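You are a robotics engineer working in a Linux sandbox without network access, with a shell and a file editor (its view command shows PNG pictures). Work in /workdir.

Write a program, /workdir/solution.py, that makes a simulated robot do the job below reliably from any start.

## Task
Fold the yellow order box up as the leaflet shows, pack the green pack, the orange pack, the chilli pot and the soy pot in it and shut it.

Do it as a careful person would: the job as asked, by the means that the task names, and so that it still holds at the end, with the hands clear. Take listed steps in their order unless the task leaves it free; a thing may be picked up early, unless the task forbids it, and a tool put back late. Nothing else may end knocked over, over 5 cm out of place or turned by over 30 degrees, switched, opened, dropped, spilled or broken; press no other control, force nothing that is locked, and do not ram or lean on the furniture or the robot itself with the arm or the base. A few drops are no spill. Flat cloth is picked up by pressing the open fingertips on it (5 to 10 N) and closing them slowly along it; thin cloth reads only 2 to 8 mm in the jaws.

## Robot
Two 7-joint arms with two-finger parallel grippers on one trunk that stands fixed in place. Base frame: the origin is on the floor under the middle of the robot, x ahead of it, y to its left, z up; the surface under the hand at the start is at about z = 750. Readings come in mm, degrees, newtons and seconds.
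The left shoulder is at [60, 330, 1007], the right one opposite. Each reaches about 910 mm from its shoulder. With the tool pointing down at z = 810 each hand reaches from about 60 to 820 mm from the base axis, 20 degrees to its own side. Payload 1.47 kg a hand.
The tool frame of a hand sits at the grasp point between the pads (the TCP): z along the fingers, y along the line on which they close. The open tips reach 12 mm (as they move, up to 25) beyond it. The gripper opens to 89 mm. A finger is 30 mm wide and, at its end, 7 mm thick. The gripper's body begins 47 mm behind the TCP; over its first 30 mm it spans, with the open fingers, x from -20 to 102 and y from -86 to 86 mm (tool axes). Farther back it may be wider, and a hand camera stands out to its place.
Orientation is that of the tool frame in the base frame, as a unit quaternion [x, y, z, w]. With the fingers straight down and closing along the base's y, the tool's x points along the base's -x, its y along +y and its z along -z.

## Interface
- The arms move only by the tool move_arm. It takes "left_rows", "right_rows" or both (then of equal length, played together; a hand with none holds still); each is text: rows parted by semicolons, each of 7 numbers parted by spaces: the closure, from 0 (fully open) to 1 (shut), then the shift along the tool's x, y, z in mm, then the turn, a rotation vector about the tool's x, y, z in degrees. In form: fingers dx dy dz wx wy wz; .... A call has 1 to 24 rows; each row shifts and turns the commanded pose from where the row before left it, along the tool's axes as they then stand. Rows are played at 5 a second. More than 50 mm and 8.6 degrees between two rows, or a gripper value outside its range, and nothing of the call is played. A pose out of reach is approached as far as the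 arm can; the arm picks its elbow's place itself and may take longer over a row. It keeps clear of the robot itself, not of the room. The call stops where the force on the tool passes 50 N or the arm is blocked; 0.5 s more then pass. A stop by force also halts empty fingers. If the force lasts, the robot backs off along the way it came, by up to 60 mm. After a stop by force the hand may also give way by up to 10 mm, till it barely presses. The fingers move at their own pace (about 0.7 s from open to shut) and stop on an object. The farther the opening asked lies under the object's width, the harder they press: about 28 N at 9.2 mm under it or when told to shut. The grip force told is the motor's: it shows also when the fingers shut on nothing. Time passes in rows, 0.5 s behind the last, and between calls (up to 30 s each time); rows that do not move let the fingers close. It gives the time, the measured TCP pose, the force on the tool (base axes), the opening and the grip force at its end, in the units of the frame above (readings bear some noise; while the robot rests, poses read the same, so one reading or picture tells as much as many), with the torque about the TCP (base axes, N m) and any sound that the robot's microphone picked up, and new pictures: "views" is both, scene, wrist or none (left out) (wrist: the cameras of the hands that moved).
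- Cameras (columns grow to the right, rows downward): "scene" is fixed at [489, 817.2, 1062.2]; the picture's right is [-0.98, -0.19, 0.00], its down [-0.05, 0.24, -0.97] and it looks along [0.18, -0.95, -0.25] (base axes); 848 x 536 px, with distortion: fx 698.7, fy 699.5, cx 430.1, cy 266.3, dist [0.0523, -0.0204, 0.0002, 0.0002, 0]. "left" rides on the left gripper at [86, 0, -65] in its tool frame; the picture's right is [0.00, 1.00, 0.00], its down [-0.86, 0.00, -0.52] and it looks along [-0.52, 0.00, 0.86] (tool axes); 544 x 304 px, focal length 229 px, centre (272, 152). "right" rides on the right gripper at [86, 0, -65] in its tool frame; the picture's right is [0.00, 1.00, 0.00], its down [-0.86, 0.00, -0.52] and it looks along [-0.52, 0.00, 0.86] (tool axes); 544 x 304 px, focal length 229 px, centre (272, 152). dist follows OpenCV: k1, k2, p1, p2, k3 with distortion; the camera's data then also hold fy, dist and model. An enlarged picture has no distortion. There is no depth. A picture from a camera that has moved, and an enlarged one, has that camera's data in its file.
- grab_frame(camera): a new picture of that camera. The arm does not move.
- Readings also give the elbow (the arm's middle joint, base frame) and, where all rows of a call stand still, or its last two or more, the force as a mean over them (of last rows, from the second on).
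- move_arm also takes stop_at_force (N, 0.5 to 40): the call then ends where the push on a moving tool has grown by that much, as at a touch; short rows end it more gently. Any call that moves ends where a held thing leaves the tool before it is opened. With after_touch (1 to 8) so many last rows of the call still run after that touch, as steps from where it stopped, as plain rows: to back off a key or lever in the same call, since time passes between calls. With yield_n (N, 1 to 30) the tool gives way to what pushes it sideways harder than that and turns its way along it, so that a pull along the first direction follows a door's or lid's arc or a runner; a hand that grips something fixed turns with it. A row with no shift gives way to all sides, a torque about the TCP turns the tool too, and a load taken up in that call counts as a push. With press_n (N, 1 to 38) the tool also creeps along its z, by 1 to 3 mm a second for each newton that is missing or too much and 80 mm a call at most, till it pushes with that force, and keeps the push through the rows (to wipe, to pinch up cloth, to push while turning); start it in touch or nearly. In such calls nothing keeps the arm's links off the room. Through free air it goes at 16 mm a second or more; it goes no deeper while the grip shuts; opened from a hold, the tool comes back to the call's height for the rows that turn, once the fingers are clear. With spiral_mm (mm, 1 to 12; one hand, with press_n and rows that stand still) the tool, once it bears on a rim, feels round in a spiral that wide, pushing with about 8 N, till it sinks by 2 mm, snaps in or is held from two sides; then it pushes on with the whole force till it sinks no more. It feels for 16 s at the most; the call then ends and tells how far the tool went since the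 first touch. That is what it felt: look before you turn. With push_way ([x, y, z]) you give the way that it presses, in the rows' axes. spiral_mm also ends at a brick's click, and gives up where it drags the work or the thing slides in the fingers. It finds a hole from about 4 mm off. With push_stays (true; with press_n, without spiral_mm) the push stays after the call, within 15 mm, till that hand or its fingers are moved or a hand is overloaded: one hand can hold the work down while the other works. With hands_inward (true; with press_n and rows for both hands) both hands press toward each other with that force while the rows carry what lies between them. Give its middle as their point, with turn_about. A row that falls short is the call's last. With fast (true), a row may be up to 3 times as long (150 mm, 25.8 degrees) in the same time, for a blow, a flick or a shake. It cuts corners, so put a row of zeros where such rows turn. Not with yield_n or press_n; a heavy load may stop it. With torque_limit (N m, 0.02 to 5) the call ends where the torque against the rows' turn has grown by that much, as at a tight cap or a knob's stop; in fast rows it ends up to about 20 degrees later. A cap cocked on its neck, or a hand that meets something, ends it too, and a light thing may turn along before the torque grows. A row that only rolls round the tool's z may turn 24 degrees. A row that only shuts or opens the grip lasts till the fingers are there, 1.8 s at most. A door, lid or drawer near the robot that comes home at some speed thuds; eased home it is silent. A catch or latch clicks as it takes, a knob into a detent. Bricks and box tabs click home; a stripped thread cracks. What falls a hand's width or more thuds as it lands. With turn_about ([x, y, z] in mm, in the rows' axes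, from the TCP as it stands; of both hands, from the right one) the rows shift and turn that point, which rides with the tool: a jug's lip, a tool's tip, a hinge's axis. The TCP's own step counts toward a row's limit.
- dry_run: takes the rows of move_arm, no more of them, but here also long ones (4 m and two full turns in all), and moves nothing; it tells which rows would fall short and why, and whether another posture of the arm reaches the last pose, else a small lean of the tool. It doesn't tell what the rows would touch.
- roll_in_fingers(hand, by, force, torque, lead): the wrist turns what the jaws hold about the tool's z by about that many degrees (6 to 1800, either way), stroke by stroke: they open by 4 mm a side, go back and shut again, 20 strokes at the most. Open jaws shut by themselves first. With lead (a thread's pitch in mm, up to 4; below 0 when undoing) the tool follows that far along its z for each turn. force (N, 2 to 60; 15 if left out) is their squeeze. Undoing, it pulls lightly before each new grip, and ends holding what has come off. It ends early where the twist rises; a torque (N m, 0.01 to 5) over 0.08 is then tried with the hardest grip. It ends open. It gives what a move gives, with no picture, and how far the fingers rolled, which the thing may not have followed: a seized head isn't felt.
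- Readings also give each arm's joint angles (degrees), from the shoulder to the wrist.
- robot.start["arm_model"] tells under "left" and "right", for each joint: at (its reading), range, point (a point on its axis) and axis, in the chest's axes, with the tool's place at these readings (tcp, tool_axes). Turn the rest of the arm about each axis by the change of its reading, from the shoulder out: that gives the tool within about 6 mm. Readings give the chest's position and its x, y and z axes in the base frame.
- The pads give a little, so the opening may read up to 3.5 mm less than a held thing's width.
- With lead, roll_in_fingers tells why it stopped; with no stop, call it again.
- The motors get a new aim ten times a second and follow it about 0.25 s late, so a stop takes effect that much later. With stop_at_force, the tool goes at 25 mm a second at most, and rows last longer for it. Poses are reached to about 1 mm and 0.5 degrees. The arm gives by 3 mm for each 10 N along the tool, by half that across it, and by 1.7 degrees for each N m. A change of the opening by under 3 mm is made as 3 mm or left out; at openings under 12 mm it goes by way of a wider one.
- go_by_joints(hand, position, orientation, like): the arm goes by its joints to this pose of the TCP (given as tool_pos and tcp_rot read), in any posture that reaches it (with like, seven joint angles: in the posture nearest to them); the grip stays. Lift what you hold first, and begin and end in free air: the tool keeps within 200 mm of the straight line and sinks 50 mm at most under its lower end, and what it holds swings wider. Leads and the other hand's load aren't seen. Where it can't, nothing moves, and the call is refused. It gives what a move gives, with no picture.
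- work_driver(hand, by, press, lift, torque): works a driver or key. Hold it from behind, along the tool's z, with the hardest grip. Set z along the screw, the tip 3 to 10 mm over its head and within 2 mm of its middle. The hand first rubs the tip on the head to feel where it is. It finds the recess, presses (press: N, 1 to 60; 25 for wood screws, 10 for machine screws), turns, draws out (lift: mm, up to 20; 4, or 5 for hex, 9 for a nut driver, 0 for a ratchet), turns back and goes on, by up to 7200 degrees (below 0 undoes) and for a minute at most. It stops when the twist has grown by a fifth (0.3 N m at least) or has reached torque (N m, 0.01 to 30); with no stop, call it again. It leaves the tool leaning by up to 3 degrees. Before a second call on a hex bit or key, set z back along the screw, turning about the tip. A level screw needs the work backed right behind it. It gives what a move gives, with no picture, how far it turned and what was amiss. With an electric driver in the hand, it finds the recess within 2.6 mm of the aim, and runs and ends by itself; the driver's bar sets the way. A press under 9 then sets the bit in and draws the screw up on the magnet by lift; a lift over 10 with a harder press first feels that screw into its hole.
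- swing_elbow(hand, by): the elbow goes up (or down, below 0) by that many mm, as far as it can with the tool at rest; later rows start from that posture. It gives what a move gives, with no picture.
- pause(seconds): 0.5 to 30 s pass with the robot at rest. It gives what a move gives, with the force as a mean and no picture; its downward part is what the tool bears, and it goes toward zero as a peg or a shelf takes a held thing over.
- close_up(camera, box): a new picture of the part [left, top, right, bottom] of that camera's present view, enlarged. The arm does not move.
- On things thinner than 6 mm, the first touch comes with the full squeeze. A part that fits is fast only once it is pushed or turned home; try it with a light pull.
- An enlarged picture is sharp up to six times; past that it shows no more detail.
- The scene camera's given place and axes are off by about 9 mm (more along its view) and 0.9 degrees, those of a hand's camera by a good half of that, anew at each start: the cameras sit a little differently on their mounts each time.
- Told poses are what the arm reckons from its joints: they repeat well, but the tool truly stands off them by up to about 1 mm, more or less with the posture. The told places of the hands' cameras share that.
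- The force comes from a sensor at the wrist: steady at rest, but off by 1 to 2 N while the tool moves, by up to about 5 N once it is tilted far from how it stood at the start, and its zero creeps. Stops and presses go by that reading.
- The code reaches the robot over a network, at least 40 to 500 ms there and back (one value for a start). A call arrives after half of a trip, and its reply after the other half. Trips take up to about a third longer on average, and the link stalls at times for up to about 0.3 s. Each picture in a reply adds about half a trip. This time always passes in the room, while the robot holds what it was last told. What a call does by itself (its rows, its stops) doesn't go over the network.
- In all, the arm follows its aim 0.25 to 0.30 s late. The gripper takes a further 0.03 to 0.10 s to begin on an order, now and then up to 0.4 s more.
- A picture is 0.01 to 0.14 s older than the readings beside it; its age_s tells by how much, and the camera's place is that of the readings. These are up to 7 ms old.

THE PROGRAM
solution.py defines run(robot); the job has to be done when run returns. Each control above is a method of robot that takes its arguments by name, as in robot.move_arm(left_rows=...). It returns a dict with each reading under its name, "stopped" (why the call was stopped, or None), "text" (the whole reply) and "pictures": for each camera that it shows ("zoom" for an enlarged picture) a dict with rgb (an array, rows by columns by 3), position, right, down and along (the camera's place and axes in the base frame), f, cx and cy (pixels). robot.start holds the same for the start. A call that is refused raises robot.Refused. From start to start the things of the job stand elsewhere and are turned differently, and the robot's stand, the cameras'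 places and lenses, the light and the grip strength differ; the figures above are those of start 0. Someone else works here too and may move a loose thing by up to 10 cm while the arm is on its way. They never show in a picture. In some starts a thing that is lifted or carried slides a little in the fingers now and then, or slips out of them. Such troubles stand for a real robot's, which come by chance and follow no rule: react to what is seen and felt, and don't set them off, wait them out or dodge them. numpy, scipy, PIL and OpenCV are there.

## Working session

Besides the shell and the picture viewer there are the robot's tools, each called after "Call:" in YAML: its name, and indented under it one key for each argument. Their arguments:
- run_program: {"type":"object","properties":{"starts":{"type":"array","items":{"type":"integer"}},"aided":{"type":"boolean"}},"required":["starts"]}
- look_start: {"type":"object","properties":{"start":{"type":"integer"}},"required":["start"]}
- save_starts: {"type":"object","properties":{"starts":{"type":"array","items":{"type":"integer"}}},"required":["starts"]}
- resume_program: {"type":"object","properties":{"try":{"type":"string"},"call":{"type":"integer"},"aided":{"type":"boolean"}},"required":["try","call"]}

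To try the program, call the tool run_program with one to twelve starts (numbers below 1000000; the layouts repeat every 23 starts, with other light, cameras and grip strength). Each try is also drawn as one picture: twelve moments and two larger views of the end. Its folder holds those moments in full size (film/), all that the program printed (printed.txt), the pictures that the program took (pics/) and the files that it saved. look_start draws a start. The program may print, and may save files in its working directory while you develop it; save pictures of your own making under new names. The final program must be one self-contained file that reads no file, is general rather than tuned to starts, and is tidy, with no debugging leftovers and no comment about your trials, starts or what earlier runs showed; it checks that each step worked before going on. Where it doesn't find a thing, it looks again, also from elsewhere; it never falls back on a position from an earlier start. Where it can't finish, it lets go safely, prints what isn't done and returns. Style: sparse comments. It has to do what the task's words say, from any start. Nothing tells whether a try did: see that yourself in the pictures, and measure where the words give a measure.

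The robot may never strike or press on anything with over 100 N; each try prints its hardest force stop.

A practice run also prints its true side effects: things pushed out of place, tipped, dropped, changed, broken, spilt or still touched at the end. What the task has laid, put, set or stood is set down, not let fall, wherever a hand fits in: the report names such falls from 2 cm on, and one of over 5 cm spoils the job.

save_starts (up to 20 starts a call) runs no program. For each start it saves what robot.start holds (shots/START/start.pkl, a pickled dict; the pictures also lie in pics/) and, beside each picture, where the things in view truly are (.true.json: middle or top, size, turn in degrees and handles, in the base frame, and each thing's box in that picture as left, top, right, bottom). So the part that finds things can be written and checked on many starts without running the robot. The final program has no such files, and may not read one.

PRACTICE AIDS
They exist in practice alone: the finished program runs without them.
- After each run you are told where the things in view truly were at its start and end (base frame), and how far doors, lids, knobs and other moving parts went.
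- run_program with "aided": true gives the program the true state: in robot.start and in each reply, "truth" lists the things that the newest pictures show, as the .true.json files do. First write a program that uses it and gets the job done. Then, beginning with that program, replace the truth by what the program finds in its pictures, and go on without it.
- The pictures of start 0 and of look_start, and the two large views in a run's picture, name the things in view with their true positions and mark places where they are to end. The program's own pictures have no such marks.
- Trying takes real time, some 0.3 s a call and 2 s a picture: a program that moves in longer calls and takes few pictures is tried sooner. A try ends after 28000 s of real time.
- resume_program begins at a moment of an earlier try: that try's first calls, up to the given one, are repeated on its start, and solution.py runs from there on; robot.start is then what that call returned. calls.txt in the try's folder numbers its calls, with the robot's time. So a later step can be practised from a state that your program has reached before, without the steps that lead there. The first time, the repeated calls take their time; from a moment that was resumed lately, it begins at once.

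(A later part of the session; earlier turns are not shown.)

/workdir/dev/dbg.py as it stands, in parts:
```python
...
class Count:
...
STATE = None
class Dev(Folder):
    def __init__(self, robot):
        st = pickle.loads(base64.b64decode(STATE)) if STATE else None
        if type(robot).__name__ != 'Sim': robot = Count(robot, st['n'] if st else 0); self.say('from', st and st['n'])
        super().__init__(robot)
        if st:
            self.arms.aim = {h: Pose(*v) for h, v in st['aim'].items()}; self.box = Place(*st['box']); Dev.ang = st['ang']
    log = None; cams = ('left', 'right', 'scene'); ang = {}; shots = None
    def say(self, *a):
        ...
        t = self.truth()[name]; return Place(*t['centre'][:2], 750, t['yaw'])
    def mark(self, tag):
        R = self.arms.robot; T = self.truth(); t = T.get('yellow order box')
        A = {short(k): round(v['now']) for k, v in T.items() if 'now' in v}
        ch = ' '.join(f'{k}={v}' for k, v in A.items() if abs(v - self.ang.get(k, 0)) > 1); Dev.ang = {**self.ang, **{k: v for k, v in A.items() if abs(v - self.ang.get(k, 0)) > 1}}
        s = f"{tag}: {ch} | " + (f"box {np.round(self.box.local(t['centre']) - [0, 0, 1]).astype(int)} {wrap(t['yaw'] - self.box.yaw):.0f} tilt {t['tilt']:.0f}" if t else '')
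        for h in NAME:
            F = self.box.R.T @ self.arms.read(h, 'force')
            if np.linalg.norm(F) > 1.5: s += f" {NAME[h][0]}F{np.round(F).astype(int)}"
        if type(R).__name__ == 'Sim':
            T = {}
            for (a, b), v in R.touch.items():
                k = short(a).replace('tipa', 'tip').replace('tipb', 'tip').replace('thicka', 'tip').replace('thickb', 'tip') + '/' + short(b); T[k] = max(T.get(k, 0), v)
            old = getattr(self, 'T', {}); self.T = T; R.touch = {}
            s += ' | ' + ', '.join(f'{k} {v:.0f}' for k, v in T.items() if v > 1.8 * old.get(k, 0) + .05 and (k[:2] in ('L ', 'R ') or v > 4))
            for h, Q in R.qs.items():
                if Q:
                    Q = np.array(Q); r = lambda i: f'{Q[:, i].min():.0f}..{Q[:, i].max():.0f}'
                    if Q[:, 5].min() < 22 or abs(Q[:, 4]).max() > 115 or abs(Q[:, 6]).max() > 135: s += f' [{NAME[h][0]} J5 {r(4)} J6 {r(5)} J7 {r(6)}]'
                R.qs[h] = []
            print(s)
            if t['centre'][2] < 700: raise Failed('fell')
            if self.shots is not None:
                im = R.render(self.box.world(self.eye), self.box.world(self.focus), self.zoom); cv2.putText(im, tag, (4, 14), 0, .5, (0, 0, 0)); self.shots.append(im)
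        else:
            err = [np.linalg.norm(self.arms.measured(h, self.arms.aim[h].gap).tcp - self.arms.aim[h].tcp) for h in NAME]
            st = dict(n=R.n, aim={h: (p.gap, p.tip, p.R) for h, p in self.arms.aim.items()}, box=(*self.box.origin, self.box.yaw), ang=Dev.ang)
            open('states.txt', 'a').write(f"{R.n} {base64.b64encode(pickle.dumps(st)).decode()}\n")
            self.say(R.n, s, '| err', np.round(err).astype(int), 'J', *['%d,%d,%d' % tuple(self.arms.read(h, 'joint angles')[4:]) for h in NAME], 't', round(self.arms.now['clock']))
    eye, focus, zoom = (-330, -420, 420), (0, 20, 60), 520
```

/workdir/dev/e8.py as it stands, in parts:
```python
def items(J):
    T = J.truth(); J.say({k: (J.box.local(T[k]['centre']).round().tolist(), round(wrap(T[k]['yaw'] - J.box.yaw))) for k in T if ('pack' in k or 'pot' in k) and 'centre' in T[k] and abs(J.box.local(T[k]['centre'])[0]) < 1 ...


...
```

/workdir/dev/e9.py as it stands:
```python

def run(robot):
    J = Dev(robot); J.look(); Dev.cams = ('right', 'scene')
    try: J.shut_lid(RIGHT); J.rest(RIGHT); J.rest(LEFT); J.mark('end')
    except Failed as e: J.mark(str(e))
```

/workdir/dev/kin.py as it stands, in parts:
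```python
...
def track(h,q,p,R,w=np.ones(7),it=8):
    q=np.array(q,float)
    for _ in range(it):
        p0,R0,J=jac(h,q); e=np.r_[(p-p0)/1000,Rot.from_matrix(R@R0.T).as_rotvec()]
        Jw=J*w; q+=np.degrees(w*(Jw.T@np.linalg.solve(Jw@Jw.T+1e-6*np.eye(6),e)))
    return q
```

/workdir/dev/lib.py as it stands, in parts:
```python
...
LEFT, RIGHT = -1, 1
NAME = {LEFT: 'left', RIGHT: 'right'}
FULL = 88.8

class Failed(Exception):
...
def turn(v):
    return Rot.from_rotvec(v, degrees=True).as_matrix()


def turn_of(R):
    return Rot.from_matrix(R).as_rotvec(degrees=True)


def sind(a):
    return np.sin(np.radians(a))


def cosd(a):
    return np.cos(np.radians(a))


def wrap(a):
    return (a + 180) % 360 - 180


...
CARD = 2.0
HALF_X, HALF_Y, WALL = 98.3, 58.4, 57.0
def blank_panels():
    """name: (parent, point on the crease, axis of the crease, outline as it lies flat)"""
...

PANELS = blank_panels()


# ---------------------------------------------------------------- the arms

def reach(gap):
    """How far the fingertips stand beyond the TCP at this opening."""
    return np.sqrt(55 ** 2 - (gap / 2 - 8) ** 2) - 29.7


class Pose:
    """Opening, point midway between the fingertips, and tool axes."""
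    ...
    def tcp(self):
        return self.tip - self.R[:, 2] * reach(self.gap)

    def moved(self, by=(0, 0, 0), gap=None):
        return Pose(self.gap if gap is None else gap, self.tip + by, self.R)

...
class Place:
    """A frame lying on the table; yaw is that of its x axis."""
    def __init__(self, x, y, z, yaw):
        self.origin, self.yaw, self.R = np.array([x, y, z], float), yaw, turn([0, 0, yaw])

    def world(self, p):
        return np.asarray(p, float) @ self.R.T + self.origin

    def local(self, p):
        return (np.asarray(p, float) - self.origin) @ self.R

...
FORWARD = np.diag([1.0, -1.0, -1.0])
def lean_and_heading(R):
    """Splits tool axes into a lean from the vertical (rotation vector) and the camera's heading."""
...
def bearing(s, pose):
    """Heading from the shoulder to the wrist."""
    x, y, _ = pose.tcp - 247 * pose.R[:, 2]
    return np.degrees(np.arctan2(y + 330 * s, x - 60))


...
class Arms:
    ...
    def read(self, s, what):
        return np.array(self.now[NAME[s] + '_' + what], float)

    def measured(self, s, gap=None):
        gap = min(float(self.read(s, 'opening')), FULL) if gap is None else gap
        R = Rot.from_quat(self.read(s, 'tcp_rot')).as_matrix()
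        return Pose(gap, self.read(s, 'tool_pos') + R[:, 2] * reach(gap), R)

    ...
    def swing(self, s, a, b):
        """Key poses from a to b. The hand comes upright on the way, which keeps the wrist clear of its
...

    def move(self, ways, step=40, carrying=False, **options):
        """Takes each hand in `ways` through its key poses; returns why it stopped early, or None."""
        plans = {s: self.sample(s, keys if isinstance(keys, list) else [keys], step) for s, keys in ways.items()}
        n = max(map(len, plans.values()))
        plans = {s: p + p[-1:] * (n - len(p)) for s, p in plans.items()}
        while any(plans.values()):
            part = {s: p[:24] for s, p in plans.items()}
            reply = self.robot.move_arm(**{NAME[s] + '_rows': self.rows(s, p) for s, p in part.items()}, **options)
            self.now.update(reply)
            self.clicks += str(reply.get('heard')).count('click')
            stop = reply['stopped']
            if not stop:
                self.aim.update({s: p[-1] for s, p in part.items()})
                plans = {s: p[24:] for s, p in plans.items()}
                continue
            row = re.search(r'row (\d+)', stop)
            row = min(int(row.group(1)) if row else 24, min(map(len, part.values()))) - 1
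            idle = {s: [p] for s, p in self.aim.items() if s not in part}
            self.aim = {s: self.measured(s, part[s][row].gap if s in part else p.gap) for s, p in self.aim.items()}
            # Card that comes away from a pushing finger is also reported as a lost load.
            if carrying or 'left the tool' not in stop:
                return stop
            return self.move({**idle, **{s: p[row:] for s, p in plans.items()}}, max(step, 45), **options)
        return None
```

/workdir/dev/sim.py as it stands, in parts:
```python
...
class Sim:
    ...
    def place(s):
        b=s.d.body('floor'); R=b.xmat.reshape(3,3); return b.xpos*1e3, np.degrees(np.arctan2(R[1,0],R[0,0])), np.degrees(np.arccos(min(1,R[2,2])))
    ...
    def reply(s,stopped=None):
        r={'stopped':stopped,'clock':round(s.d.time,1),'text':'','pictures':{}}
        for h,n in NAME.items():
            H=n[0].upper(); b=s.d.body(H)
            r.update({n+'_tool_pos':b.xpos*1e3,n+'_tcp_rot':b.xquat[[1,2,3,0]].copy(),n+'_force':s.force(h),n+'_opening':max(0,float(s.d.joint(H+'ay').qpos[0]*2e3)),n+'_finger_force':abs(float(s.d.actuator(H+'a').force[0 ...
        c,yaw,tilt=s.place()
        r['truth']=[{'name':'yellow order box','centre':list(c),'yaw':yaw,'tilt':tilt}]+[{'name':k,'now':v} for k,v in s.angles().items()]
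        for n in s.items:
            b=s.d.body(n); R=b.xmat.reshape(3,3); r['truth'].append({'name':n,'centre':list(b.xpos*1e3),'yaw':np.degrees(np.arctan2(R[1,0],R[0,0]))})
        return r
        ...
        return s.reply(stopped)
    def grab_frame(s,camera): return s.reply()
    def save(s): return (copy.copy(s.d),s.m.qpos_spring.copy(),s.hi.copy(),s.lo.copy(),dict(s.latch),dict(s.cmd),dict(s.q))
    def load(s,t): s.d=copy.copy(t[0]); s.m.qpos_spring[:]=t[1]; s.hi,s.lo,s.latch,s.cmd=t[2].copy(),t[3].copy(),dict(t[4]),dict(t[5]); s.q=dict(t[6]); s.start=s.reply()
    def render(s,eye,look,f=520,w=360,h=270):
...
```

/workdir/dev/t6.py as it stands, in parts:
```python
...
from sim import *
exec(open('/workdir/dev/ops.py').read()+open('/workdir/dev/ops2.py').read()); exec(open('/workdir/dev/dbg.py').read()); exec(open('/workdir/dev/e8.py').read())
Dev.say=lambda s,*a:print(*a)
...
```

View /workdir/tmp/a.png

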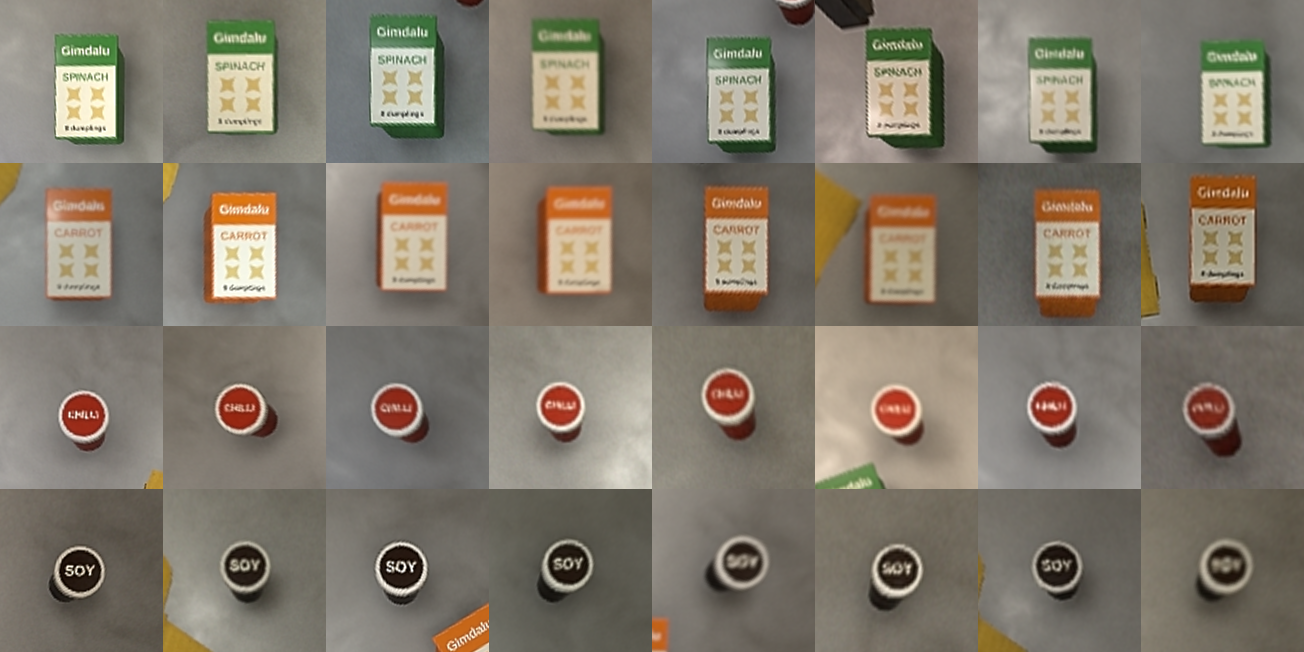

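```bash
cd /workdir; mkdir -p dev/old; cp dev/ops.py dev/ops2.py dev/dbg.py dev/lib.py dev/old/; python3 - <<'E'
p='dev/lib.py'; t=open(p).read()
t=t.replace('''    def move(self, ways, step=40, carrying=False, **options):''','''    def sync(self, s):
        """In free air the aim is set to the measured pose, so that errors do not add up."""
        off = np.linalg.norm(self.measured(s).tcp - self.aim[s].tcp)
        self.aim[s] = self.measured(s, self.aim[s].gap)
        if off > 15:
            raise Failed('the %s arm fell short by %d mm' % (NAME[s], off))

    def straighten(self, s):
        """Brings the elbow back over the line from shoulder to wrist."""
        q, pose = self.read(s, 'joint angles'), self.aim[s]
        if abs(q[2]) < 10:
            return
        ahead = bearing(s, pose)
        like = [s * ahead, q[1], 0, q[3], 0, q[5], s * wrap(ahead - lean_and_heading(pose.R)[1])]
        self.now.update(self.robot.go_by_joints(hand=NAME[s], position=pose.tcp.tolist(), like=[float(v) for v in like],
                                                orientation=Rot.from_matrix(pose.R).as_quat().tolist()))
        self.sync(s)

    def move(self, ways, step=40, carrying=False, **options):''')
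t=t.replace('''        self.origin, self.yaw, self.R = np.array([x, y, z], float), yaw, turn([0, 0, yaw])
''','''        self.origin, self.yaw, self.R = np.array([x, y, z], float), yaw, turn([0, 0, yaw])

    def toward(self, other, t):
        return Place(*self.origin + t * (other.origin - self.origin), self.yaw + t * wrap(other.yaw - self.yaw))
''')
t=t.replace('''PANELS = blank_panels()
''','''PANELS = blank_panels()
CORNERS = np.array([(x, y, 0) for *_, outline in PANELS.values() for x, y in outline], float)
RIM = np.array([(*np.add(a, np.subtract(b, a) * t), 0) for *_, outline in PANELS.values()
                for a, b in zip(outline, outline[1:] + outline[:1]) for t in np.arange(8) / 8])

# name: (side, width, colour)
ITEMS = {'green pack': (LEFT, 50, (55, 130, 50)), 'orange pack': (RIGHT, 50, (215, 105, 25)),
         'chilli pot': (LEFT, 40, (170, 35, 28)), 'soy pot': (RIGHT, 40, (35, 25, 20))}
ITEM_TOP = 29
'''.replace("CORNERS = np.array([(x, y, 0) for *_, outline in PANELS.values() for x, y in outline], float)\n",""))
open(p,'w').write(t)
E
cat > dev/ops.py <<'E'


# ---------------------------------------------------------------- the job

def arc(a0, a1, step=8):
    return np.linspace(a0, a1, int(np.ceil(abs(a1 - a0) / step)) + 1)


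class Hands:
    """Moves that all steps share."""

    def __init__(self, robot):
        self.robot, self.arms = robot, Arms(robot)
        self.box, self.angles, self.items, self.parked = None, {}, {}, {}

    def P(self, *a, **k):
        return self.box.pose(*a, **k)

    def about(self, pose, point, by):
        """The pose turned about a point of the box, by a rotation vector in the box's axes."""
        R, point = turn(self.box.R @ by), self.box.world(point)
        return Pose(pose.gap, point + R @ (pose.tip - point), R @ pose.R)

    def shifted(self, s, by, gap=None):
        return self.arms.aim[s].moved(self.box.R @ np.multiply(by, [s, 1, 1]), gap)

    def go(self, s, keys, step=40):
        stop = self.arms.move({s: keys}, step)
        if stop:
            raise Failed('the %s hand was stopped: %s' % (NAME[s], stop))

    def route(self, s, goal, height):
        here = self.arms.aim[s]
        z = max(self.box.origin[2] + height, here.tip[2], goal.tip[2])
        up = here.moved([0, 0, z - here.tip[2]])
        return [up] + self.arms.swing(s, up, goal.moved([0, 0, z - goal.tip[2]])) + [goal] * 2

    def travel(self, s, goal, height=150):
        self.go(s, self.route(s, goal, height))
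        self.arms.sync(s)

    def park(self, cam=75, u=200, y=20, gap=FULL):
        """Lifts both hands to where their cameras see the whole box."""
        x0, y0, z0 = self.box.origin
        stand = Place(np.clip(x0, 380, 540), np.clip(y0, -80, 80), z0, -90)
        goals = {s: stand.pose(s, u, y, 240, gap, cam) for s in NAME}
        ways = {s: self.route(s, p, 240) for s, p in goals.items() if not self.is_at(s, p)}
        stop = ways and self.arms.move(ways)
        if stop:
            raise Failed('the hands were stopped: ' + stop)
        for s in ways:
            self.arms.sync(s)
            if abs(cam) < 90:
                self.arms.straighten(s)

    def is_at(self, s, pose):
        here = self.arms.aim[s]
        return (np.linalg.norm(here.tip - pose.tip) < 25 and np.linalg.norm(turn_of(here.R.T @ pose.R)) < 5
                and abs(here.gap - pose.gap) < 1)

    def feel(self, s, by):
        """Creeps along `by`; returns where the fingertips touched, or None."""
        start, rest = self.arms.aim[s], self.arms.read(s, 'force')
        if not self.arms.move({s: start.moved(by)}, 2, carrying=True, stop_at_force=5):
            return None
        way = np.divide(by, np.linalg.norm(by))
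        self.mark('felt %s %s' % (self.arms.aim[s].tip.round(1), (self.arms.read(s, 'force') - rest).round(1)))
        touch = self.arms.aim[s].tip
        self.go(s, self.arms.aim[s].moved(-8 * way), 8)
        return touch

    def hold(self, s, u, y, gap=60, cam=0, out=0, sink=5, height=150):
        at = (13.5 * np.sign(out * cam), 0)
        self.travel(s, self.P(s, u, y, 14, gap, cam, out, at=at), height)
        self.go(s, self.P(s, u, y, CARD - sink, gap, cam, out, at=at), 4)

    def let_go(self, s, by=20):
        self.go(s, self.arms.aim[s].moved([0, 0, by]), 8)

    def touching(self, s, point, face, off=0, near=0, **stance):
        """Pose with the shut fingertips against a panel, given a point in it and its normal. With `near`, the
        jaws stand that far open and the finger nearer the robot touches."""
        pose = self.P(s, *point, near, **stance)
        n = self.box.R @ np.multiply(face, [s, 1, 1])
        if near:
            pose = pose.moved(pose.R[:, 1] * np.sign(pose.R[:, 1] @ self.box.R[:, 1]) * (near / 2 + 3.25))
        return pose.moved(n * (np.abs(n @ pose.R) @ [14.5, 3.25 if near else 6.5, 0] + CARD / 2 + off))


class Setup(Hands):
    """Brings the blank to the table's edge, where a finger can get under its front wall."""

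    def feel_table(self):
        self.travel(RIGHT, self.P(RIGHT, 0, 0, 22, 0, self.box.yaw + 70))
        touch = self.feel(RIGHT, [0, 0, -45])
        if touch is None:
            raise Failed('the table was not felt')
        self.box = Place(*self.box.origin[:2], touch[2] - CARD, self.box.yaw)

    def feel_edge_at(self, x, y):
        z = self.box.origin[2]
        self.travel(LEFT, Pose(0, [x, y, z + 12], FORWARD), 60)
        if self.feel(LEFT, [0, 0, -21]) is not None:
            raise Failed('no gap was found in front of the table')
        touch = self.feel(LEFT, [self.box.origin[0] - x, 0, 0])
        if touch is None:
            raise Failed("the table's edge was not felt")
        return touch[0] + 15.5

    def feel_edge(self):
        """Returns a frame on the table's front edge, with y pointing into the table."""
        rim = self.box.world(RIM)
        def free(x):
            return [y for y in range(-125, 151, 25) if rim[np.abs(rim[:, 1] - y) < 30, 0].min(initial=np.inf) > x]
        y1 = free(STAND_FRONT + 75)[-1]
        x1 = self.feel_edge_at(STAND_FRONT + 30, y1)
        y2 = min(free(x1 + 5) + [y1], key=lambda y: -abs(y - y1))
        slant = 0
        if abs(y2 - y1) >= 100:
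            slant = np.degrees(np.arctan2(x1 - self.feel_edge_at(max(x1 - 40, STAND_FRONT + 30), y2), y1 - y2))
        return Place(x1, y1, self.box.origin[2], -90 - slant)

    def choose_place(self, edge):
        middle = np.mean([item.origin[1] for item in self.items.values()])
        u = edge.local([edge.origin[0], np.clip(middle, -20, 60), 0])[0]
        return Place(*edge.world([u, 85, 0]), edge.yaw)

    def drag_way(self, goal):
        """The blank goes most of the way before it turns, which keeps its lid off the things round it."""
        shift = self.box.toward(goal, 1).origin - self.box.origin + goal.R @ [0, 20, 0]
        if abs(wrap(goal.yaw - self.box.yaw)) < 12:
            return [self.box.toward(goal, t) for t in np.linspace(0, 1, 9)]
        a, b = Place(*self.box.origin + shift, self.box.yaw), Place(*self.box.origin + shift, goal.yaw)
        return [self.box.toward(a, t) for t in np.linspace(0, 1, 9)] + [a.toward(b, t) for t in np.linspace(0, 1, 13)[1:]] + [goal]

    def clear_way(self, goal):
        swept = np.vstack([place.world(RIM) for place in self.drag_way(goal)[2:]])[:, :2]
        for name, (s, width, _) in ITEMS.items():
            radius = 48 if width > 45 else 20
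            def clear(p):
                return s * goal.local(p)[0] > 240 + radius * 0.8 and np.linalg.norm(swept - p[:2], axis=1).min() > radius + 6
            here = self.items[name].origin
            out = next(d for d in range(0, 400, 10) if clear(here + goal.R[:, 0] * s * d))
            if out:
                self.move_aside(name, here + goal.R[:, 0] * s * (out + 15))

    def drag(self, way):
        cam = (way[0].yaw + wrap(way[-1].yaw - way[0].yaw) / 2) + 70
        self.hold(RIGHT, 0, 20, cam=cam, sink=3.5)
        self.go(RIGHT, [place.pose(RIGHT, 0, 20, CARD - 3.5, 60, cam) for place in way[1:]], 12)
        self.let_go(RIGHT)

    def align(self, goal):
        for _ in range(6):
            u, y, _ = goal.local(self.box.origin)
            if abs(u) < 15 and abs(y) < 4 and abs(wrap(self.box.yaw - goal.yaw)) < 2:
                return
            self.drag(self.drag_way(goal))
            self.survey('flat')
        raise Failed("the blank did not come to the table's edge")


class Tray(Setup):
    """Steps 2 to 5 of the leaflet."""

    def scoop_front(self):
        """Puts the left hand's lower finger under the front wall's edge."""
        def finger(y, z, gap=60):
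            return self.P(LEFT, 60, y, z, gap, -90, back=-40, at=(0, -gap / 2))
        self.travel(LEFT, finger(-135, 18), 120)
        self.go(LEFT, finger(-100, -24), 12)
        return finger

    def start_back_crease(self):
        """Bends the back wall's crease a little, so that a finger fits under the lid."""
        self.hold(RIGHT, 40, 88)
        finger = self.scoop_front()
        def carry(a, off=0):
            return finger(HALF_Y - (174 + off) * cosd(a) + 22 * sind(40), (174 + off) * sind(a) - 22 * cosd(40))
        self.go(LEFT, [carry(a) for a in arc(0, 62, 3)], 12)
        self.mark('lifted')
        self.go(LEFT, [carry(48, 5), carry(36, 15), carry(28, 50)], 15)
        self.go(LEFT, self.shifted(LEFT, [60, 0, 40]))
        self.let_go(RIGHT, 60)
        self.travel(RIGHT, self.P(RIGHT, 30, 32, 50, 60), 60)
        self.go(RIGHT, [self.P(RIGHT, 30, 32, 26, 60), self.P(RIGHT, 30, 25, CARD - 1, 60)], 6)
        self.let_go(RIGHT)

    def raise_front(self):
        self.hold(RIGHT, 60, 25)
        finger = self.scoop_front()
        keys = [finger(-HALF_Y - 57 * cosd(a) + 20 * sind(40), 57 * sind(a) - 20 * cosd(40)) for a in arc(0, 48)]
        keys += [finger(-HALF_Y - 41 * cosd(a) - 2 * sind(a), 1 + 41 * sind(a) - 2 * cosd(a), 40) for a in arc(60, 141)]
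        self.go(LEFT, keys + keys[-1:], 8)
        self.mark('front pushed')
        self.go(LEFT, [finger(-58, 48, 40), finger(-95, 75, 40)], 10)
        self.let_go(RIGHT)

    def raise_back(self):
        self.hold(RIGHT, 190, 0, cam=90, out=22, height=100)
        def finger(a, u=66, r=202):
            return self.P(LEFT, u, HALF_Y + r * cosd(a) + 17 * sind(a), r * sind(a) - 17 * cosd(a), 0, 0, out=65)
        def presser(a, r, u, out, back):
            return self.touching(LEFT, [u, HALF_Y + r * cosd(a), 1 + r * sind(a)], [0, sind(a), -cosd(a)], out=out, back=back)
        self.travel(LEFT, finger(17, 180), 130)
        self.go(LEFT, finger(17), 25)
        self.mark('under lid')
        keys = [finger(a) for a in arc(17, 100, 5)]
        keys += [presser(105 + 25 * t, 190 - 142 * t, 66 - 26 * t, 65 - 50 * t, 25 * t) for t in np.linspace(0, 1, 9)]
        self.go(LEFT, keys, 20)
        for a, sink in ((140, 0), (160, 9), (164, 16), (165, 18), (166, 20), (167, 22), (167, 24)):
            self.go(LEFT, presser(a, 48, 40, 15, 25).moved([0, 0, -sink]), 4)
            if np.linalg.norm(self.arms.read(LEFT, 'force')) > 35:
                break
        self.mark('back pressed %d' % sink)
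        keys = [presser(a, 48, 40, 15, 25) for a in arc(a, 130)]
        self.go(LEFT, keys + [presser(a, 50, 40, 15 + (130 - a) * 0.7, 25) for a in arc(120, 72)], 10)
        self.go(LEFT, self.shifted(LEFT, [90, 40, 60]))
        self.let_go(RIGHT, 60)

    def bracing(self, s, u=55, y=-17, z=CARD - 5):
        return self.P(s, u, y, z, 60, 90, 15, at=(13.5, 0))

    def brace(self, s):
        """Presses the floor down, with the hand's side keeping the lid from tipping forward."""
        self.travel(s, self.bracing(s, 190, -45, 85), 85)
        self.go(s, [self.bracing(s, 55, -45, 85), self.bracing(s, 55, -28, 50), self.bracing(s, z=12)], 25)
        self.go(s, self.bracing(s), 4)

    def unbrace(self, s):
        self.go(s, self.bracing(s, z=12), 5)
        self.go(s, [self.bracing(s, 55, -26, 50), self.bracing(s, 55, -45, 90), self.bracing(s, 190, -45, 90)], 25)

    def slide_back(self, by):
        self.brace(RIGHT)
        self.go(RIGHT, self.shifted(RIGHT, [0, by, 0]), 8)
        self.box = Place(*self.box.world([0, by, 0]), self.box.yaw)
        self.unbrace(RIGHT)

    def fold_ear(self, s, e, wall, to=156, first=0):
        """e is -1 for the front ear and 1 for the back ear."""
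        up, inward = np.array([0, e * cosd(wall), sind(wall)]), np.array([0, -e * sind(wall), cosd(wall)])
        def finger(a, off=0):
            along, face = [cosd(a), 0, 0] + sind(a) * inward, [sind(a), 0, 0] - cosd(a) * inward
            back = np.interp(a, [10, 90], [15, -22] if e > 0 else [-22, 0])
            h = np.interp(a, [30, 100], [19 if e > 0 else 24, 24])
            cam = np.interp(a, [60, 130], [120, 70]) if e > 0 else 65
            return self.touching(s, [96, e * HALF_Y, 1] + h * up + 38 * along, face, off, cam=cam, out=40, back=back)
        start = finger(first, 14)
        self.travel(s, start.moved(self.box.R @ [s * 70, 0, 45]), 75)
        self.go(s, [start] + [finger(a) for a in arc(first, to, 12)], 14)
        self.mark('ear pushed')
        self.go(s, self.shifted(s, [75, -e * 15, 45]), 25)

    def fold_ears(self, s):
        self.brace(-s)
        self.fold_ear(s, 1, 87, first=-48)
        self.fold_ear(s, -1, 55)
        self.unbrace(-s)

    def square_back(self, s):
        def finger(u, y):
            return self.touching(s, [u, y, 90], [0, 1, 0], out=45, back=20)
        self.travel(s, finger(185, 92), 90)
        self.go(s, [finger(70, 92), finger(70, 75)], 30)
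        self.go(s, [finger(70, HALF_Y - 8), finger(70, 85)], 8)
        self.go(s, finger(200, 85))

    def grip_front(self, s, wall=57):
        def hand(h, gap):
            pose = self.P(s, 45, -HALF_Y, 1 + h, gap, 90, out=38)
            return self.about(pose, [0, -HALF_Y, 1], [90 - wall, 0, 0])
        self.travel(s, hand(85, 36), 110)
        self.go(s, [hand(24, 36), hand(24, 0), hand(24, 0)], 15)

    def pusher(self, s, u, z, gap, out, y=10, back=-42):
        """Pose that puts the lowest corner of the finger nearer the box's middle at (u, y, z)."""
        return self.P(s, u, y, z, gap, 0, out, back, at=(-14, -gap / 2 - 3))

    def roll_wall(self, s, lifted, upright=None):
        def lifter(a):
            t = (a - 30) / 60
            return self.pusher(s, HALF_X + 92 * cosd(a) + 12 * sind(a), 92 * sind(a) - 12 * cosd(a), 56 * t, 45 - 45 * t, -30, 0)
        self.travel(s, self.pusher(s, 240, 35, 0, 45, -30, 0), 110)
        lower = [self.arms.aim[-s]]
        self.go(-s, lifted, 12)
        self.go(s, self.pusher(s, 190, 33, 0, 45, -30, 0), 15)
        self.mark('under')
        self.arms.move({s: [self.arms.aim[s].toward(lifter(30), t) for t in np.linspace(0.125, 1, 8)], -s: lower}, 10)
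        self.go(s, [lifter(a) for a in arc(30, 90)] + [self.pusher(s, HALF_X + 10, 94, 56, 0, -20, -24)], 14)
        self.mark('up')
        if upright:
            self.go(-s, upright, 8)
        keys = [self.pusher(s, 96 - 40 * sind(a) + 7 * cosd(a), 57 + 40 * cosd(a) + 3 * sind(a), 56, 0, -20, -24) for a in arc(10, 90, 10)]
        self.go(s, keys, 6)
        self.go(s, [self.pusher(s, u, z, gap, 0, -20, -24) for u, z, gap in ((54, 42, 52), (60, 26, 40), (76, 20, 21))], 5)
        self.mark('150')
        def cage(z, gap=7, u=97.5, y=25, back=-42):
            return self.P(s, u, y, z, gap, back=back)
        self.go(s, [cage(27, 22, 89, -7, -24), cage(30, 22, 89), cage(24, 22, 89)], 6)
        self.arms.clicks = 0
        self.go(s, [cage(23, 12, 94), cage(23), cage(23), cage(16)], 4)
        for z in range(13, 2, -2):
            self.go(s, cage(z), 2)
            if self.arms.read(s, 'force')[2] > 16 or self.arms.clicks:
                break
        self.mark('pressed %d' % z)
        for k in range(5):
            if self.arms.clicks:
                break
            self.go(s, [cage(z - k // 2, gap) for gap in (13, 13, 0, 0, 0, 0, 13, 13)], 14)
        self.go(s, [cage(z, 24), cage(28, 24, 96), cage(28, 24, 96, -7, -24)], 6)
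        self.mark('latched %d after %d' % (self.arms.clicks, k))
        if not self.arms.clicks:
            raise Failed('no click')
        return cage(28, 0, 96, -7, -24)

    def let_wall_go(self, s):
        free = self.arms.aim[s].moved(gap=26)
        self.go(s, [free, free, free.moved([0, 0, 60]), free.moved(self.box.R @ [s * 90, -40, 90])], 20)

    def roll_walls(self):
        self.grip_front(RIGHT)
        self.square_back(LEFT)
        self.mark('gripped')
        grip = self.arms.aim[RIGHT]
        pinch = self.roll_wall(LEFT, self.about(grip, [217, 0, 0], [0, 9, 0]).moved([0, 0, 22]),
                               [self.about(grip, [0, -HALF_Y, 1], [-33, 0, 0])])
        self.go(LEFT, [pinch] * 3)
        free = self.arms.aim[RIGHT].moved(gap=30)
        self.go(RIGHT, [free, free, free.moved(-free.R[:, 2] * 70)], 20)
        self.roll_wall(RIGHT, self.arms.aim[LEFT].moved([0, 0, 66]))
        for s in (RIGHT, LEFT):
            self.let_wall_go(s)


class Packing(Tray):
    def take(self, name, lean, heading):
        """Grips the item after a look from close above; returns the hand's pose as a function of the item's place."""
        s, width, _ = ITEMS[name]
        low, grip = (15 if width > 45 else 19), width - 3
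        def hand(place, z, gap=grip):
            return place.pose(1, 0, 0, low + z, gap, 0, back=lean)
        def stance():
            item = self.items[name]
            yaw = bearing(s, hand(item, 0)) - 90
            return Place(*item.origin, yaw + (wrap(2 * (item.yaw - yaw)) / 2 if width > 45 else s * heading))
        for _ in range(6):
            before = stance()
            self.travel(s, hand(before, 55, width + 28), 70)
            self.find_item(name)
            at = stance()
            if np.linalg.norm(at.origin - before.origin) > 20:
                continue
            self.go(s, [hand(at, 55, width + 28), hand(at, 22, width + 28)], 15)
            if not self.arms.move({s: hand(at, 0, width + 28)}, 4, stop_at_force=6):
                self.go(s, [hand(at, 0, width + 8), hand(at, 0), hand(at, 0)], 10)
                self.mark('gripped %s %s' % (self.arms.read(s, 'opening'), self.arms.read(s, 'finger_force')))
                if self.holds(name):
                    return at, hand
            self.go(s, [self.arms.aim[s].moved(gap=width + 28)] * 2, 15)
        raise Failed('the %s could not be gripped' % name)

    def holds(self, name):
        s, width, _ = ITEMS[name]
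        return -2 < self.arms.read(s, 'opening') - width < 4

    def move_aside(self, name, goal):
        s, width, _ = ITEMS[name]
        for _ in range(3):
            at, hand = self.take(name, 0, 0)
            there = Place(*goal, at.yaw)
            self.arms.move({s: [hand(at, 6), hand(there, 6), hand(there, 0)]}, 10, carrying=True)
            held = self.holds(name)
            self.items[name] = Place(*self.arms.aim[s].tip[:2], goal[2], at.yaw)
            self.go(s, [self.arms.aim[s].moved(gap=width + 20)] * 3 + [self.shifted(s, [0, 0, 55], width + 20)], 15)
            if held:
                return
        raise Failed('the %s could not be moved aside' % name)

    def pack(self, name, x, y):
        """Takes the item from the table and sets it down at (x, y) in the box."""
        s, width, _ = ITEMS[name]
        at, hand = self.take(name, 16, 70)
        yaw = self.box.yaw + s * 180
        def over(x, y, z, yaw=yaw, gap=width - 3):
            return hand(Place(*self.box.world([x, y, 0]), yaw), z, gap)
        lane = s * 270
        keys = [hand(at, 38)] + [over(lane, -15, 38, a) for a in arc(at.yaw, yaw, 45)]
        keys += [over(s * 170, -15, 70), over(x, -15, 70), over(x, y, 66), over(x, y, 36)]
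        stop = self.arms.move({s: keys}, 20, carrying=True)
        self.mark('carried %s' % self.holds(name))
        self.arms.sync(s)
        stop = self.arms.move({s: over(x, y, CARD)}, 4, carrying=True, stop_at_force=5)
        free = self.arms.aim[s].moved(gap=width + 4)
        self.go(s, [free] * 3 + [over(x, y, 70, gap=free.gap)], 12)
        self.go(s, [over(x, -15, 85, gap=free.gap), over(lane, -15, 95, gap=free.gap)])

    def over_middle(self, z, gap, y=4, at=(0, 0)):
        return self.P(RIGHT, 0, y, z, gap, 180, back=-16, at=at)

    def work_in_box(self, keys, step):
        self.travel(RIGHT, self.over_middle(100, keys[0].gap, -21), 100)
        self.go(RIGHT, [self.over_middle(75, keys[0].gap), keys[0]], 12)
        self.go(RIGHT, keys[1:], step)
        gap = keys[-1].gap
        self.go(RIGHT, [self.over_middle(75, gap), self.over_middle(105, gap, -21)], 15)
        self.go(RIGHT, self.P(RIGHT, 270, -15, 110, gap, 180, back=-16))

    def spread(self):
        """Opens the jaws between the packs to make room for the pots."""
        self.work_in_box([self.over_middle(20, gap) for gap in (0, 15, 15, 22, 22, 28, 28, 34, 34, 34, 28)], 15)

    def gather(self):
        """Presses a fingertip on each pack and draws both against the pots, which leaves room for the lid's wings."""
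        steps = [(36, 84), (30, 84)] + [(30, gap) for gap in (84, 80.5, 77, 73.5, 70, 66.5, 63, 63)] + [(36, 63)]
        self.work_in_box([self.over_middle(z, gap, at=(12.5, 0)) for z, gap in steps], 3)


class Closing(Packing):
    """Steps 6 and 7 of the leaflet."""

    def pinch_lid(self):
        """Takes the lid by its top and breaks its crease in; the light box would slide away from a stiff one."""
        def hand(z, gap):
            return self.P(RIGHT, 20, HALF_Y, z, gap, -90)
        self.travel(RIGHT, hand(245, 50), 245)
        self.go(RIGHT, [hand(160, 50), hand(160, 0), hand(160, 0)], 20)
        bends = [*arc(0, 48, 4), *arc(48, -4, 4), 0]
        self.go(RIGHT, [self.about(hand(160, 0), [0, HALF_Y, WALL + 1], [a, 0, 0]) for a in bends], 10)

    def fold_wing(self, s):
        """The near finger takes the wing round its crease, then the jaws shut on wing and lid."""
        def finger(a, off=0):
            return self.touching(s, [90 + 35 * cosd(a), HALF_Y - 35 * sind(a), 122], [sind(a), cosd(a), 0], off, near=46,
                                 cam=90, out=57, back=np.interp(a, [30, 90], [20, 0]))
        def jaws(gap):
            return self.P(s, 60, HALF_Y - max(gap / 2 - 6.5, 0), 122, gap, 90, 57)
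        self.travel(s, finger(0, 14).moved(self.box.R @ [s * 60, 0, 25]), 130)
        self.go(s, [finger(0, 14)] + [finger(a) for a in arc(0, 135, 12)], 12)
        self.go(s, [jaws(gap) for gap in (28, 13, 0, 0, 13, 13, 0, 0, 0)], 13)
        self.mark('wing pinched %s %s' % (self.arms.read(s, 'opening'), self.arms.read(s, 'finger_force')))

    def let_wing_go(self, s):
        def hand(u, gap):
            return self.P(s, u, HALF_Y + 7 - gap / 2, 122, gap, 90, 57)
        self.go(s, [hand(60, 14), hand(60, 72), hand(60, 72)], 12)
        self.go(s, [hand(125, 72), hand(190, 72).moved([0, 0, 30])], 25)

    def fold_tuck(self):
        def finger(a, off=0):
            return self.touching(RIGHT, [25, HALF_Y - 38 * sind(a), 173 + 38 * cosd(a)], [0, cosd(a), sind(a)], off, out=20)
        self.travel(RIGHT, finger(0, 10), 240)
        self.go(RIGHT, [finger(a) for a in arc(0, 146, 12)], 10)
        self.go(RIGHT, [finger(a) for a in arc(130, 70, 15)] + [finger(70, 25)], 15)
        self.go(RIGHT, self.shifted(RIGHT, [170, 0, 0]))

    def fold_flaps(self):
        self.pinch_lid()
        self.fold_wing(LEFT)
        free = self.arms.aim[RIGHT].moved(gap=40)
        self.go(RIGHT, [free, free, free.moved([0, 0, 85])], 25)
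        self.fold_tuck()
        self.fold_wing(RIGHT)
        for s in (RIGHT, LEFT):
            self.let_wing_go(s)

    def lower_lid(self):
        """The far finger pushes the lid down while the near one keeps the tuck flap upright."""
        def hand(a, r=78, gap=None):
            y, z = HALF_Y - r * sind(a) + cosd(a), WALL + 1 + r * cosd(a) + sind(a)
            gap = gap or (116 - r) * sind(a) + cosd(a) - 1
            return self.P(RIGHT, 10, y - gap / 2, z, gap, -90)
        self.travel(RIGHT, hand(-6, 100, 86), 215)
        self.go(RIGHT, [hand(a, 100 - a * 22 / 48, 86) for a in arc(0, 48, 6)] + [hand(59, 78, 86)] + [hand(60)] * 3, 8)
        self.mark('tuck in')
        self.go(RIGHT, [hand(a) for a in arc(60, 72, 2)] + [hand(74, 78, 54), hand(89, 78, 56)], 4)
        self.mark('lid 89')
        self.go(RIGHT, self.shifted(RIGHT, [0, 0, 45]), 10)

    def press_lid(self):
        self.travel(RIGHT, self.P(RIGHT, 0, -42, 70, 0, -90), 100)
        self.arms.move({RIGHT: self.P(RIGHT, 0, -42, 52, 0, -90)}, 2, stop_at_force=6)
        self.go(RIGHT, self.shifted(RIGHT, [0, 0, 50]), 10)
E
cat > dev/job.py <<'E'


class Job(Closing):
    def work(self):
        self.first_look()
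        self.feel_table()
        self.calibrate()
        self.edge = self.feel_edge()
        self.mark('edge %s %.1f' % (self.edge.origin.round(1), self.edge.yaw))
        goal = self.choose_place(self.edge)
        self.park()
        self.clear_way(goal)
        self.survey('flat')
        self.align(goal)
        self.fold()
        self.fill()
        self.shut()

    def fold(self):
        self.start_back_crease()
        self.survey('creased')
        self.raise_front()
        self.survey('front')
        self.raise_back()
        self.survey('back')
        if self.box.origin[0] < 450:
            self.slide_back(475 - self.box.origin[0])
            self.survey('back')
        for s in (LEFT, RIGHT):
            self.fold_ears(s)
        self.survey('ears')
        self.roll_walls()
        self.survey('tray')

    def fill(self):
        self.pack('green pack', -42, 4)
        self.pack('orange pack', 42, 4)
        self.spread()
        self.pack('chilli pot', 0, 28)
        self.pack('soy pot', 0, -19)
        self.gather()
        self.survey('packed')

    def shut(self):
        self.fold_flaps()
        self.survey('flaps')
        self.lower_lid()
        self.press_lid()
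        self.survey('shut')
E
sed -i 's/^FULL = 88.8/FULL = 88.8\nSTAND_FRONT = 180/' dev/lib.py
python3 - <<'E'
p='/workdir/dev/dbg.py'; t=open(p).read()
a=t.index('class Dev(Folder)'); b=t.index('    def mark(self, tag)')
t=t[:a]+'''class Dev(Job):
    log = None; cams = ('scene',); ang = {}; shots = None; verbose = True
    def __init__(self, robot):
        st = pickle.loads(base64.b64decode(STATE)) if STATE else None
        self.fake = type(robot).__name__ == 'Sim'
        if not self.fake: robot = Count(robot, st['n'] if st else 0)
        super().__init__(robot)
        if st:
            self.arms.aim = {h: Pose(*v) for h, v in st['aim'].items()}; self.box = Place(*st['box']); Dev.ang = st['ang']
            self.items = {k: Place(*v) for k, v in st['items'].items()}
        self.T0 = {t['name']: t for t in robot.start['truth']}; self.nshot = 0; self.elbow = {h: [] for h in NAME}
    def say(self, *a):
        if self.fake: return print(*a)
        if self.log is None: Dev.log = open('log.txt', 'w')
        print(*a, file=self.log, flush=True)
    def truth(self, cams=None):
        T = {}; self.pics = {}
        for cam in cams or self.cams:
            r = self.arms.robot.grab_frame(camera=cam); self.pics.update(r['pictures'])
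            for t in r['truth']: T[t['name']] = t
        self.T0.update(T)
        return T
    def keep(self, tag, cams):
        T = self.truth(cams); self.nshot += 1
        if not self.fake:
            pics = {c: {**p, 'rgb': cv2.imencode('.png', p['rgb'])[1]} for c, p in self.pics.items()}
            pickle.dump(dict(tag=tag, pics=pics, T=T, T0=self.T0, box=(*self.box.origin, self.box.yaw), open={h: self.arms.aim[h].gap for h in NAME}), open('shot%02d.pkl' % self.nshot, 'wb'))
        return T
    def true_box(self, T):
        t = T.get('yellow order box')
        if t: self.box = Place(t['centre'][0], t['centre'][1], self.box.origin[2] if self.box else 750, t['yaw'])
    def first_look(self):
        self.true_box(self.T0); self.park()
    def calibrate(self):
        self.park(-165, 130, -80, 0); self.keep('A', ('left', 'right', 'scene')); self.survey('flat')
        self.items = {k: Place(*self.T0[k]['centre'][:2], self.box.origin[2], self.T0[k]['yaw']) for k in ITEMS}
    def survey(self, stage):
        self.park(); T = self.keep(stage, ('left', 'right', 'scene')); self.mark(stage.upper(), T); self.true_box(T)
    def find_item(self, name):
        T = self.keep(name, (NAME[ITEMS[name][0]],))
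        if name not in T: T = self.truth(('scene', 'left', 'right'))
        t = T.get(name, self.T0[name]); self.items[name] = Place(*t['centre'][:2], self.box.origin[2], t['yaw'])
    def go(self, s, *a):
        super().go(s, *a)
        if not self.fake: self.elbow[s].append(self.arms.read(s, 'elbow'))
'''+t[b:]
t=t.replace("def mark(self, tag):","def mark(self, tag, T=None):").replace("T = self.truth(); t = T.get('yellow order box')\n        A =","T = T or self.truth(); t = T.get('yellow order box')\n        A =")
t=t.replace("ang=Dev.ang)\n","ang=Dev.ang, items={k: (*p.origin, p.yaw) for k, p in self.items.items()})\n")
t=t.replace("self.say(R.n, s, '| err', np.round(err).astype(int), 'J', *['%d,%d,%d' % tuple(self.arms.read(h, 'joint angles')[4:]) for h in NAME], 't', round(self.arms.now['clock']))",
"""E = {h: np.array(v + [self.arms.read(h, 'elbow')]) for h, v in self.elbow.items()}; self.elbow = {h: [] for h in NAME}
            if tag == 'PACKED': s += ' ' + str({k[0]: self.box.local(T[k]['centre']).round().astype(int).tolist() for k in ITEMS if k in T})
            self.say(R.n, s, '| err', np.round(err).astype(int), 'J', *['%d,%d,%d,%d' % tuple(self.arms.read(h, 'joint angles')[[2, 4, 5, 6]]) for h in NAME], 'Ry %d z %d %d' % (E[1][:, 1].min(), E[-1][:, 2].min(), E[1][:, 2].min()), 't', round(self.arms.now['clock']))""")
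t+='''

def run(robot):
    J = Dev(robot)
    try: MAIN(J)
    except Failed as e: J.mark('FAILED ' + str(e))
MAIN = Job.work
'''
open(p,'w').write(t)
p='/workdir/dev/sim.py'; t=open(p).read()
t=t.replace("        c,yaw,tilt=s.place()\n","        c,yaw,tilt=s.place(); n=sum(s.latch.values()); r['heard']='click' if n>getattr(s,'nl',0) else None; s.nl=n\n")
t=t.replace("    def grab_frame(s,camera): return s.reply()","    def grab_frame(s,camera): return s.reply()\n    def go_by_joints(s,hand,position,orientation,like):\n        h=LEFT if hand=='left' else RIGHT; s.q[h]=kin.track(hand,like,s.cmd[h].tcp,s.cmd[h].R,it=30); return s.reply()")
open(p,'w').write(t)
E
cat > dev/t7.py <<'E'
import sys; sys.path.insert(0,'/workdir/dev')
from sim import *
for f in ('ops','job','dbg'): exec(open(f'/workdir/dev/{f}.py').read())
S=Sim(375,-196,-118,edge=255,items={'green pack':(404,162,-102),'orange pack':(409,-417,-61),'chilli pot':(517,186,-85),'soy pot':(545,-458,0)})
J=Dev(S); LOW=[]
rows=Arms.rows
def spy(self,s,poses):
    for p in poses:
        g=p.gap/2; r=reach(p.gap)
        pts=[(a*15,b*(g+7),r) for a in(1,-1) for b in(1,-1)]+[(a*7,b*(g+50),r-64) for a in(1,-1) for b in(1,-1)]+[(a*30,b*52,-55) for a in(1,-1) for b in(1,-1)]+[(94+a*19,b*16,-85+c*19) for a in(1,-1) for b in(1,-1) for c in (1,-1)]+[(a*45,b*45,-250) for a in(1,-1) for b in(1,-1)]
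        Q=J.box.local(np.array(pts)@p.R.T+p.tcp); Q=Q[(Q[:,2]<36)&(abs(Q[:,0])>200)]
        if len(Q): LOW.append(Q)
    return rows(self,s,poses)
Arms.rows=spy
mk=Dev.mark
def mark(s,tag,T=None):
    mk(s,tag,T)
    if LOW: Q=np.vstack(LOW); print('   LOW u',abs(Q[:,0]).max().round(),'y',Q[:,1].min().round(),Q[:,1].max().round(),'z',Q[:,2].min().round()); LOW.clear()
Dev.mark=mark
try: J.work()
except Failed as e: print('FAILED',e)
E
time python3 dev/t7.py 2>&1 | cut -c1-210
```

```text
felt [ 375. -196.  751.] [0.  0.  0.3]:  | box [0 0 0] -0 tilt 0 | R tip/floor 3
FLAT:  | box [0 0 1] 0 tilt 0 | 
felt [239.5 150.  740. ] [-0.2 -0.  -0. ]:  | box [0 0 1] 0 tilt 0 | L tip/table 3 [l J5 -11..-2 J6 21..82 J7 52..112]
   LOW u 264.0 y -325.0 -249.0 z -9.0
felt [ 239.5 -125.   740.1] [-0.2 -0.  -0. ]:  | box [0 0 1] 0 tilt 0 |  [l J5 -11..2 J6 21..43 J7 52..71]
   LOW u 251.0 y -306.0 -273.0 z -9.0
edge [255. 150. 749.] -90.0:  | box [0 0 1] 0 tilt 0 | 
gripped 49.99329543214329 8.974543597039059:  | box [0 0 1] 0 tilt 0 | L tip/green pack 9
   LOW u 378.0 y -170.0 -115.0 z 15.0
gripped 39.972507197214895 8.908662315853078:  | box [0 0 1] 0 tilt 0 | L tip/chilli pot 9
   LOW u 476.0 y -222.0 -32.0 z 15.0
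FLAT:  | box [0 0 1] 0 tilt 0 | 
   LOW u 509.0 y -111.0 -35.0 z 19.0
FLAT:  | box [-138 -115    1] 3 tilt 0 | R tip/floor 23
FLAT:  | box [-3 -2  1] 4 tilt 0 | 
FLAT:  | box [0 0 1] 3 tilt 0 | 
FLAT:  | box [0 0 1] 3 tilt 0 | 
FLAT:  | box [0 0 1] 3 tilt 0 | 
FLAT:  | box [0 0 1] 0 tilt 0 | 
FAILED the blank did not come to the table's edge
real	1m3.785s
user	1m3.736s
sys	0m0.110s
```

```bash
cd /workdir; grep -h -A1 aligned runs/0*/log.txt | cut -c1-150 | head; sed -i 's/self.hold(RIGHT, 0, 20, cam=cam, sink=3.5)/self.hold(RIGHT, 0, 10, 76, cam, sink=3)/; s/place.pose(RIGHT, 0, 20, CARD - 3.5, 60, cam)/place.pose(RIGHT, 0, 10, CARD - 3, 76, cam)/' dev/ops.py; sed -i 's/S=Sim(375,-196,-118,edge=255,/S=Sim(375,-196,-92,edge=255,/' dev/t7.py; time python3 dev/t7.py 2>&1 | cut -c1-210 | tail -n +13
```

```text
aligned:  | box [0 0 0] 0 tilt 0 | err [1 1] J7 [42, 7] relb -110 t 29
[479.  -1. 750.] -92.0
   LOW u 430.0 y 8.0 154.0 z 15.0
FLAT:  | box [0 0 1] 0 tilt 0 | 
   LOW u 501.0 y 102.0 150.0 z 19.0
FLAT:  | box [-169  -39    1] 0 tilt 0 | R tip/floor 26
   LOW u 223.0 y -62.0 -29.0 z -1.0
lifted: front=4 back=62 | box [ 0 32 54] -0 tilt 63 rF[ 0  3 20] | R tip/back 11, L tip/front 2
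CREASED: front=1 back=26 | box [ 0 -1  1] -0 tilt 0 | R tip/floor 5
front pushed: front=136 Lfe=-3 Rfe=-2 | box [0 2 1] -1 tilt 0 lF[1 0 7] rF[ 0  2 19] | R tip/floor 18, L tip/front 6, Rfe/Router 5, floor/Lfe 11, floor/Rfe 11, Lfe/Louter 5
FRONT: front=72 Lfe=0 Rfe=0 | box [0 2 1] -1 tilt 0 | 
under lid:  | box [0 0 1] 0 tilt 0 rF[ 1  0 17] | R tip/Rinner 9
   LOW u 274.0 y 227.0 287.0 z 25.0
FAILED the left hand was stopped: force
real	0m57.390s
user	0m57.389s
sys	0m0.045s
```

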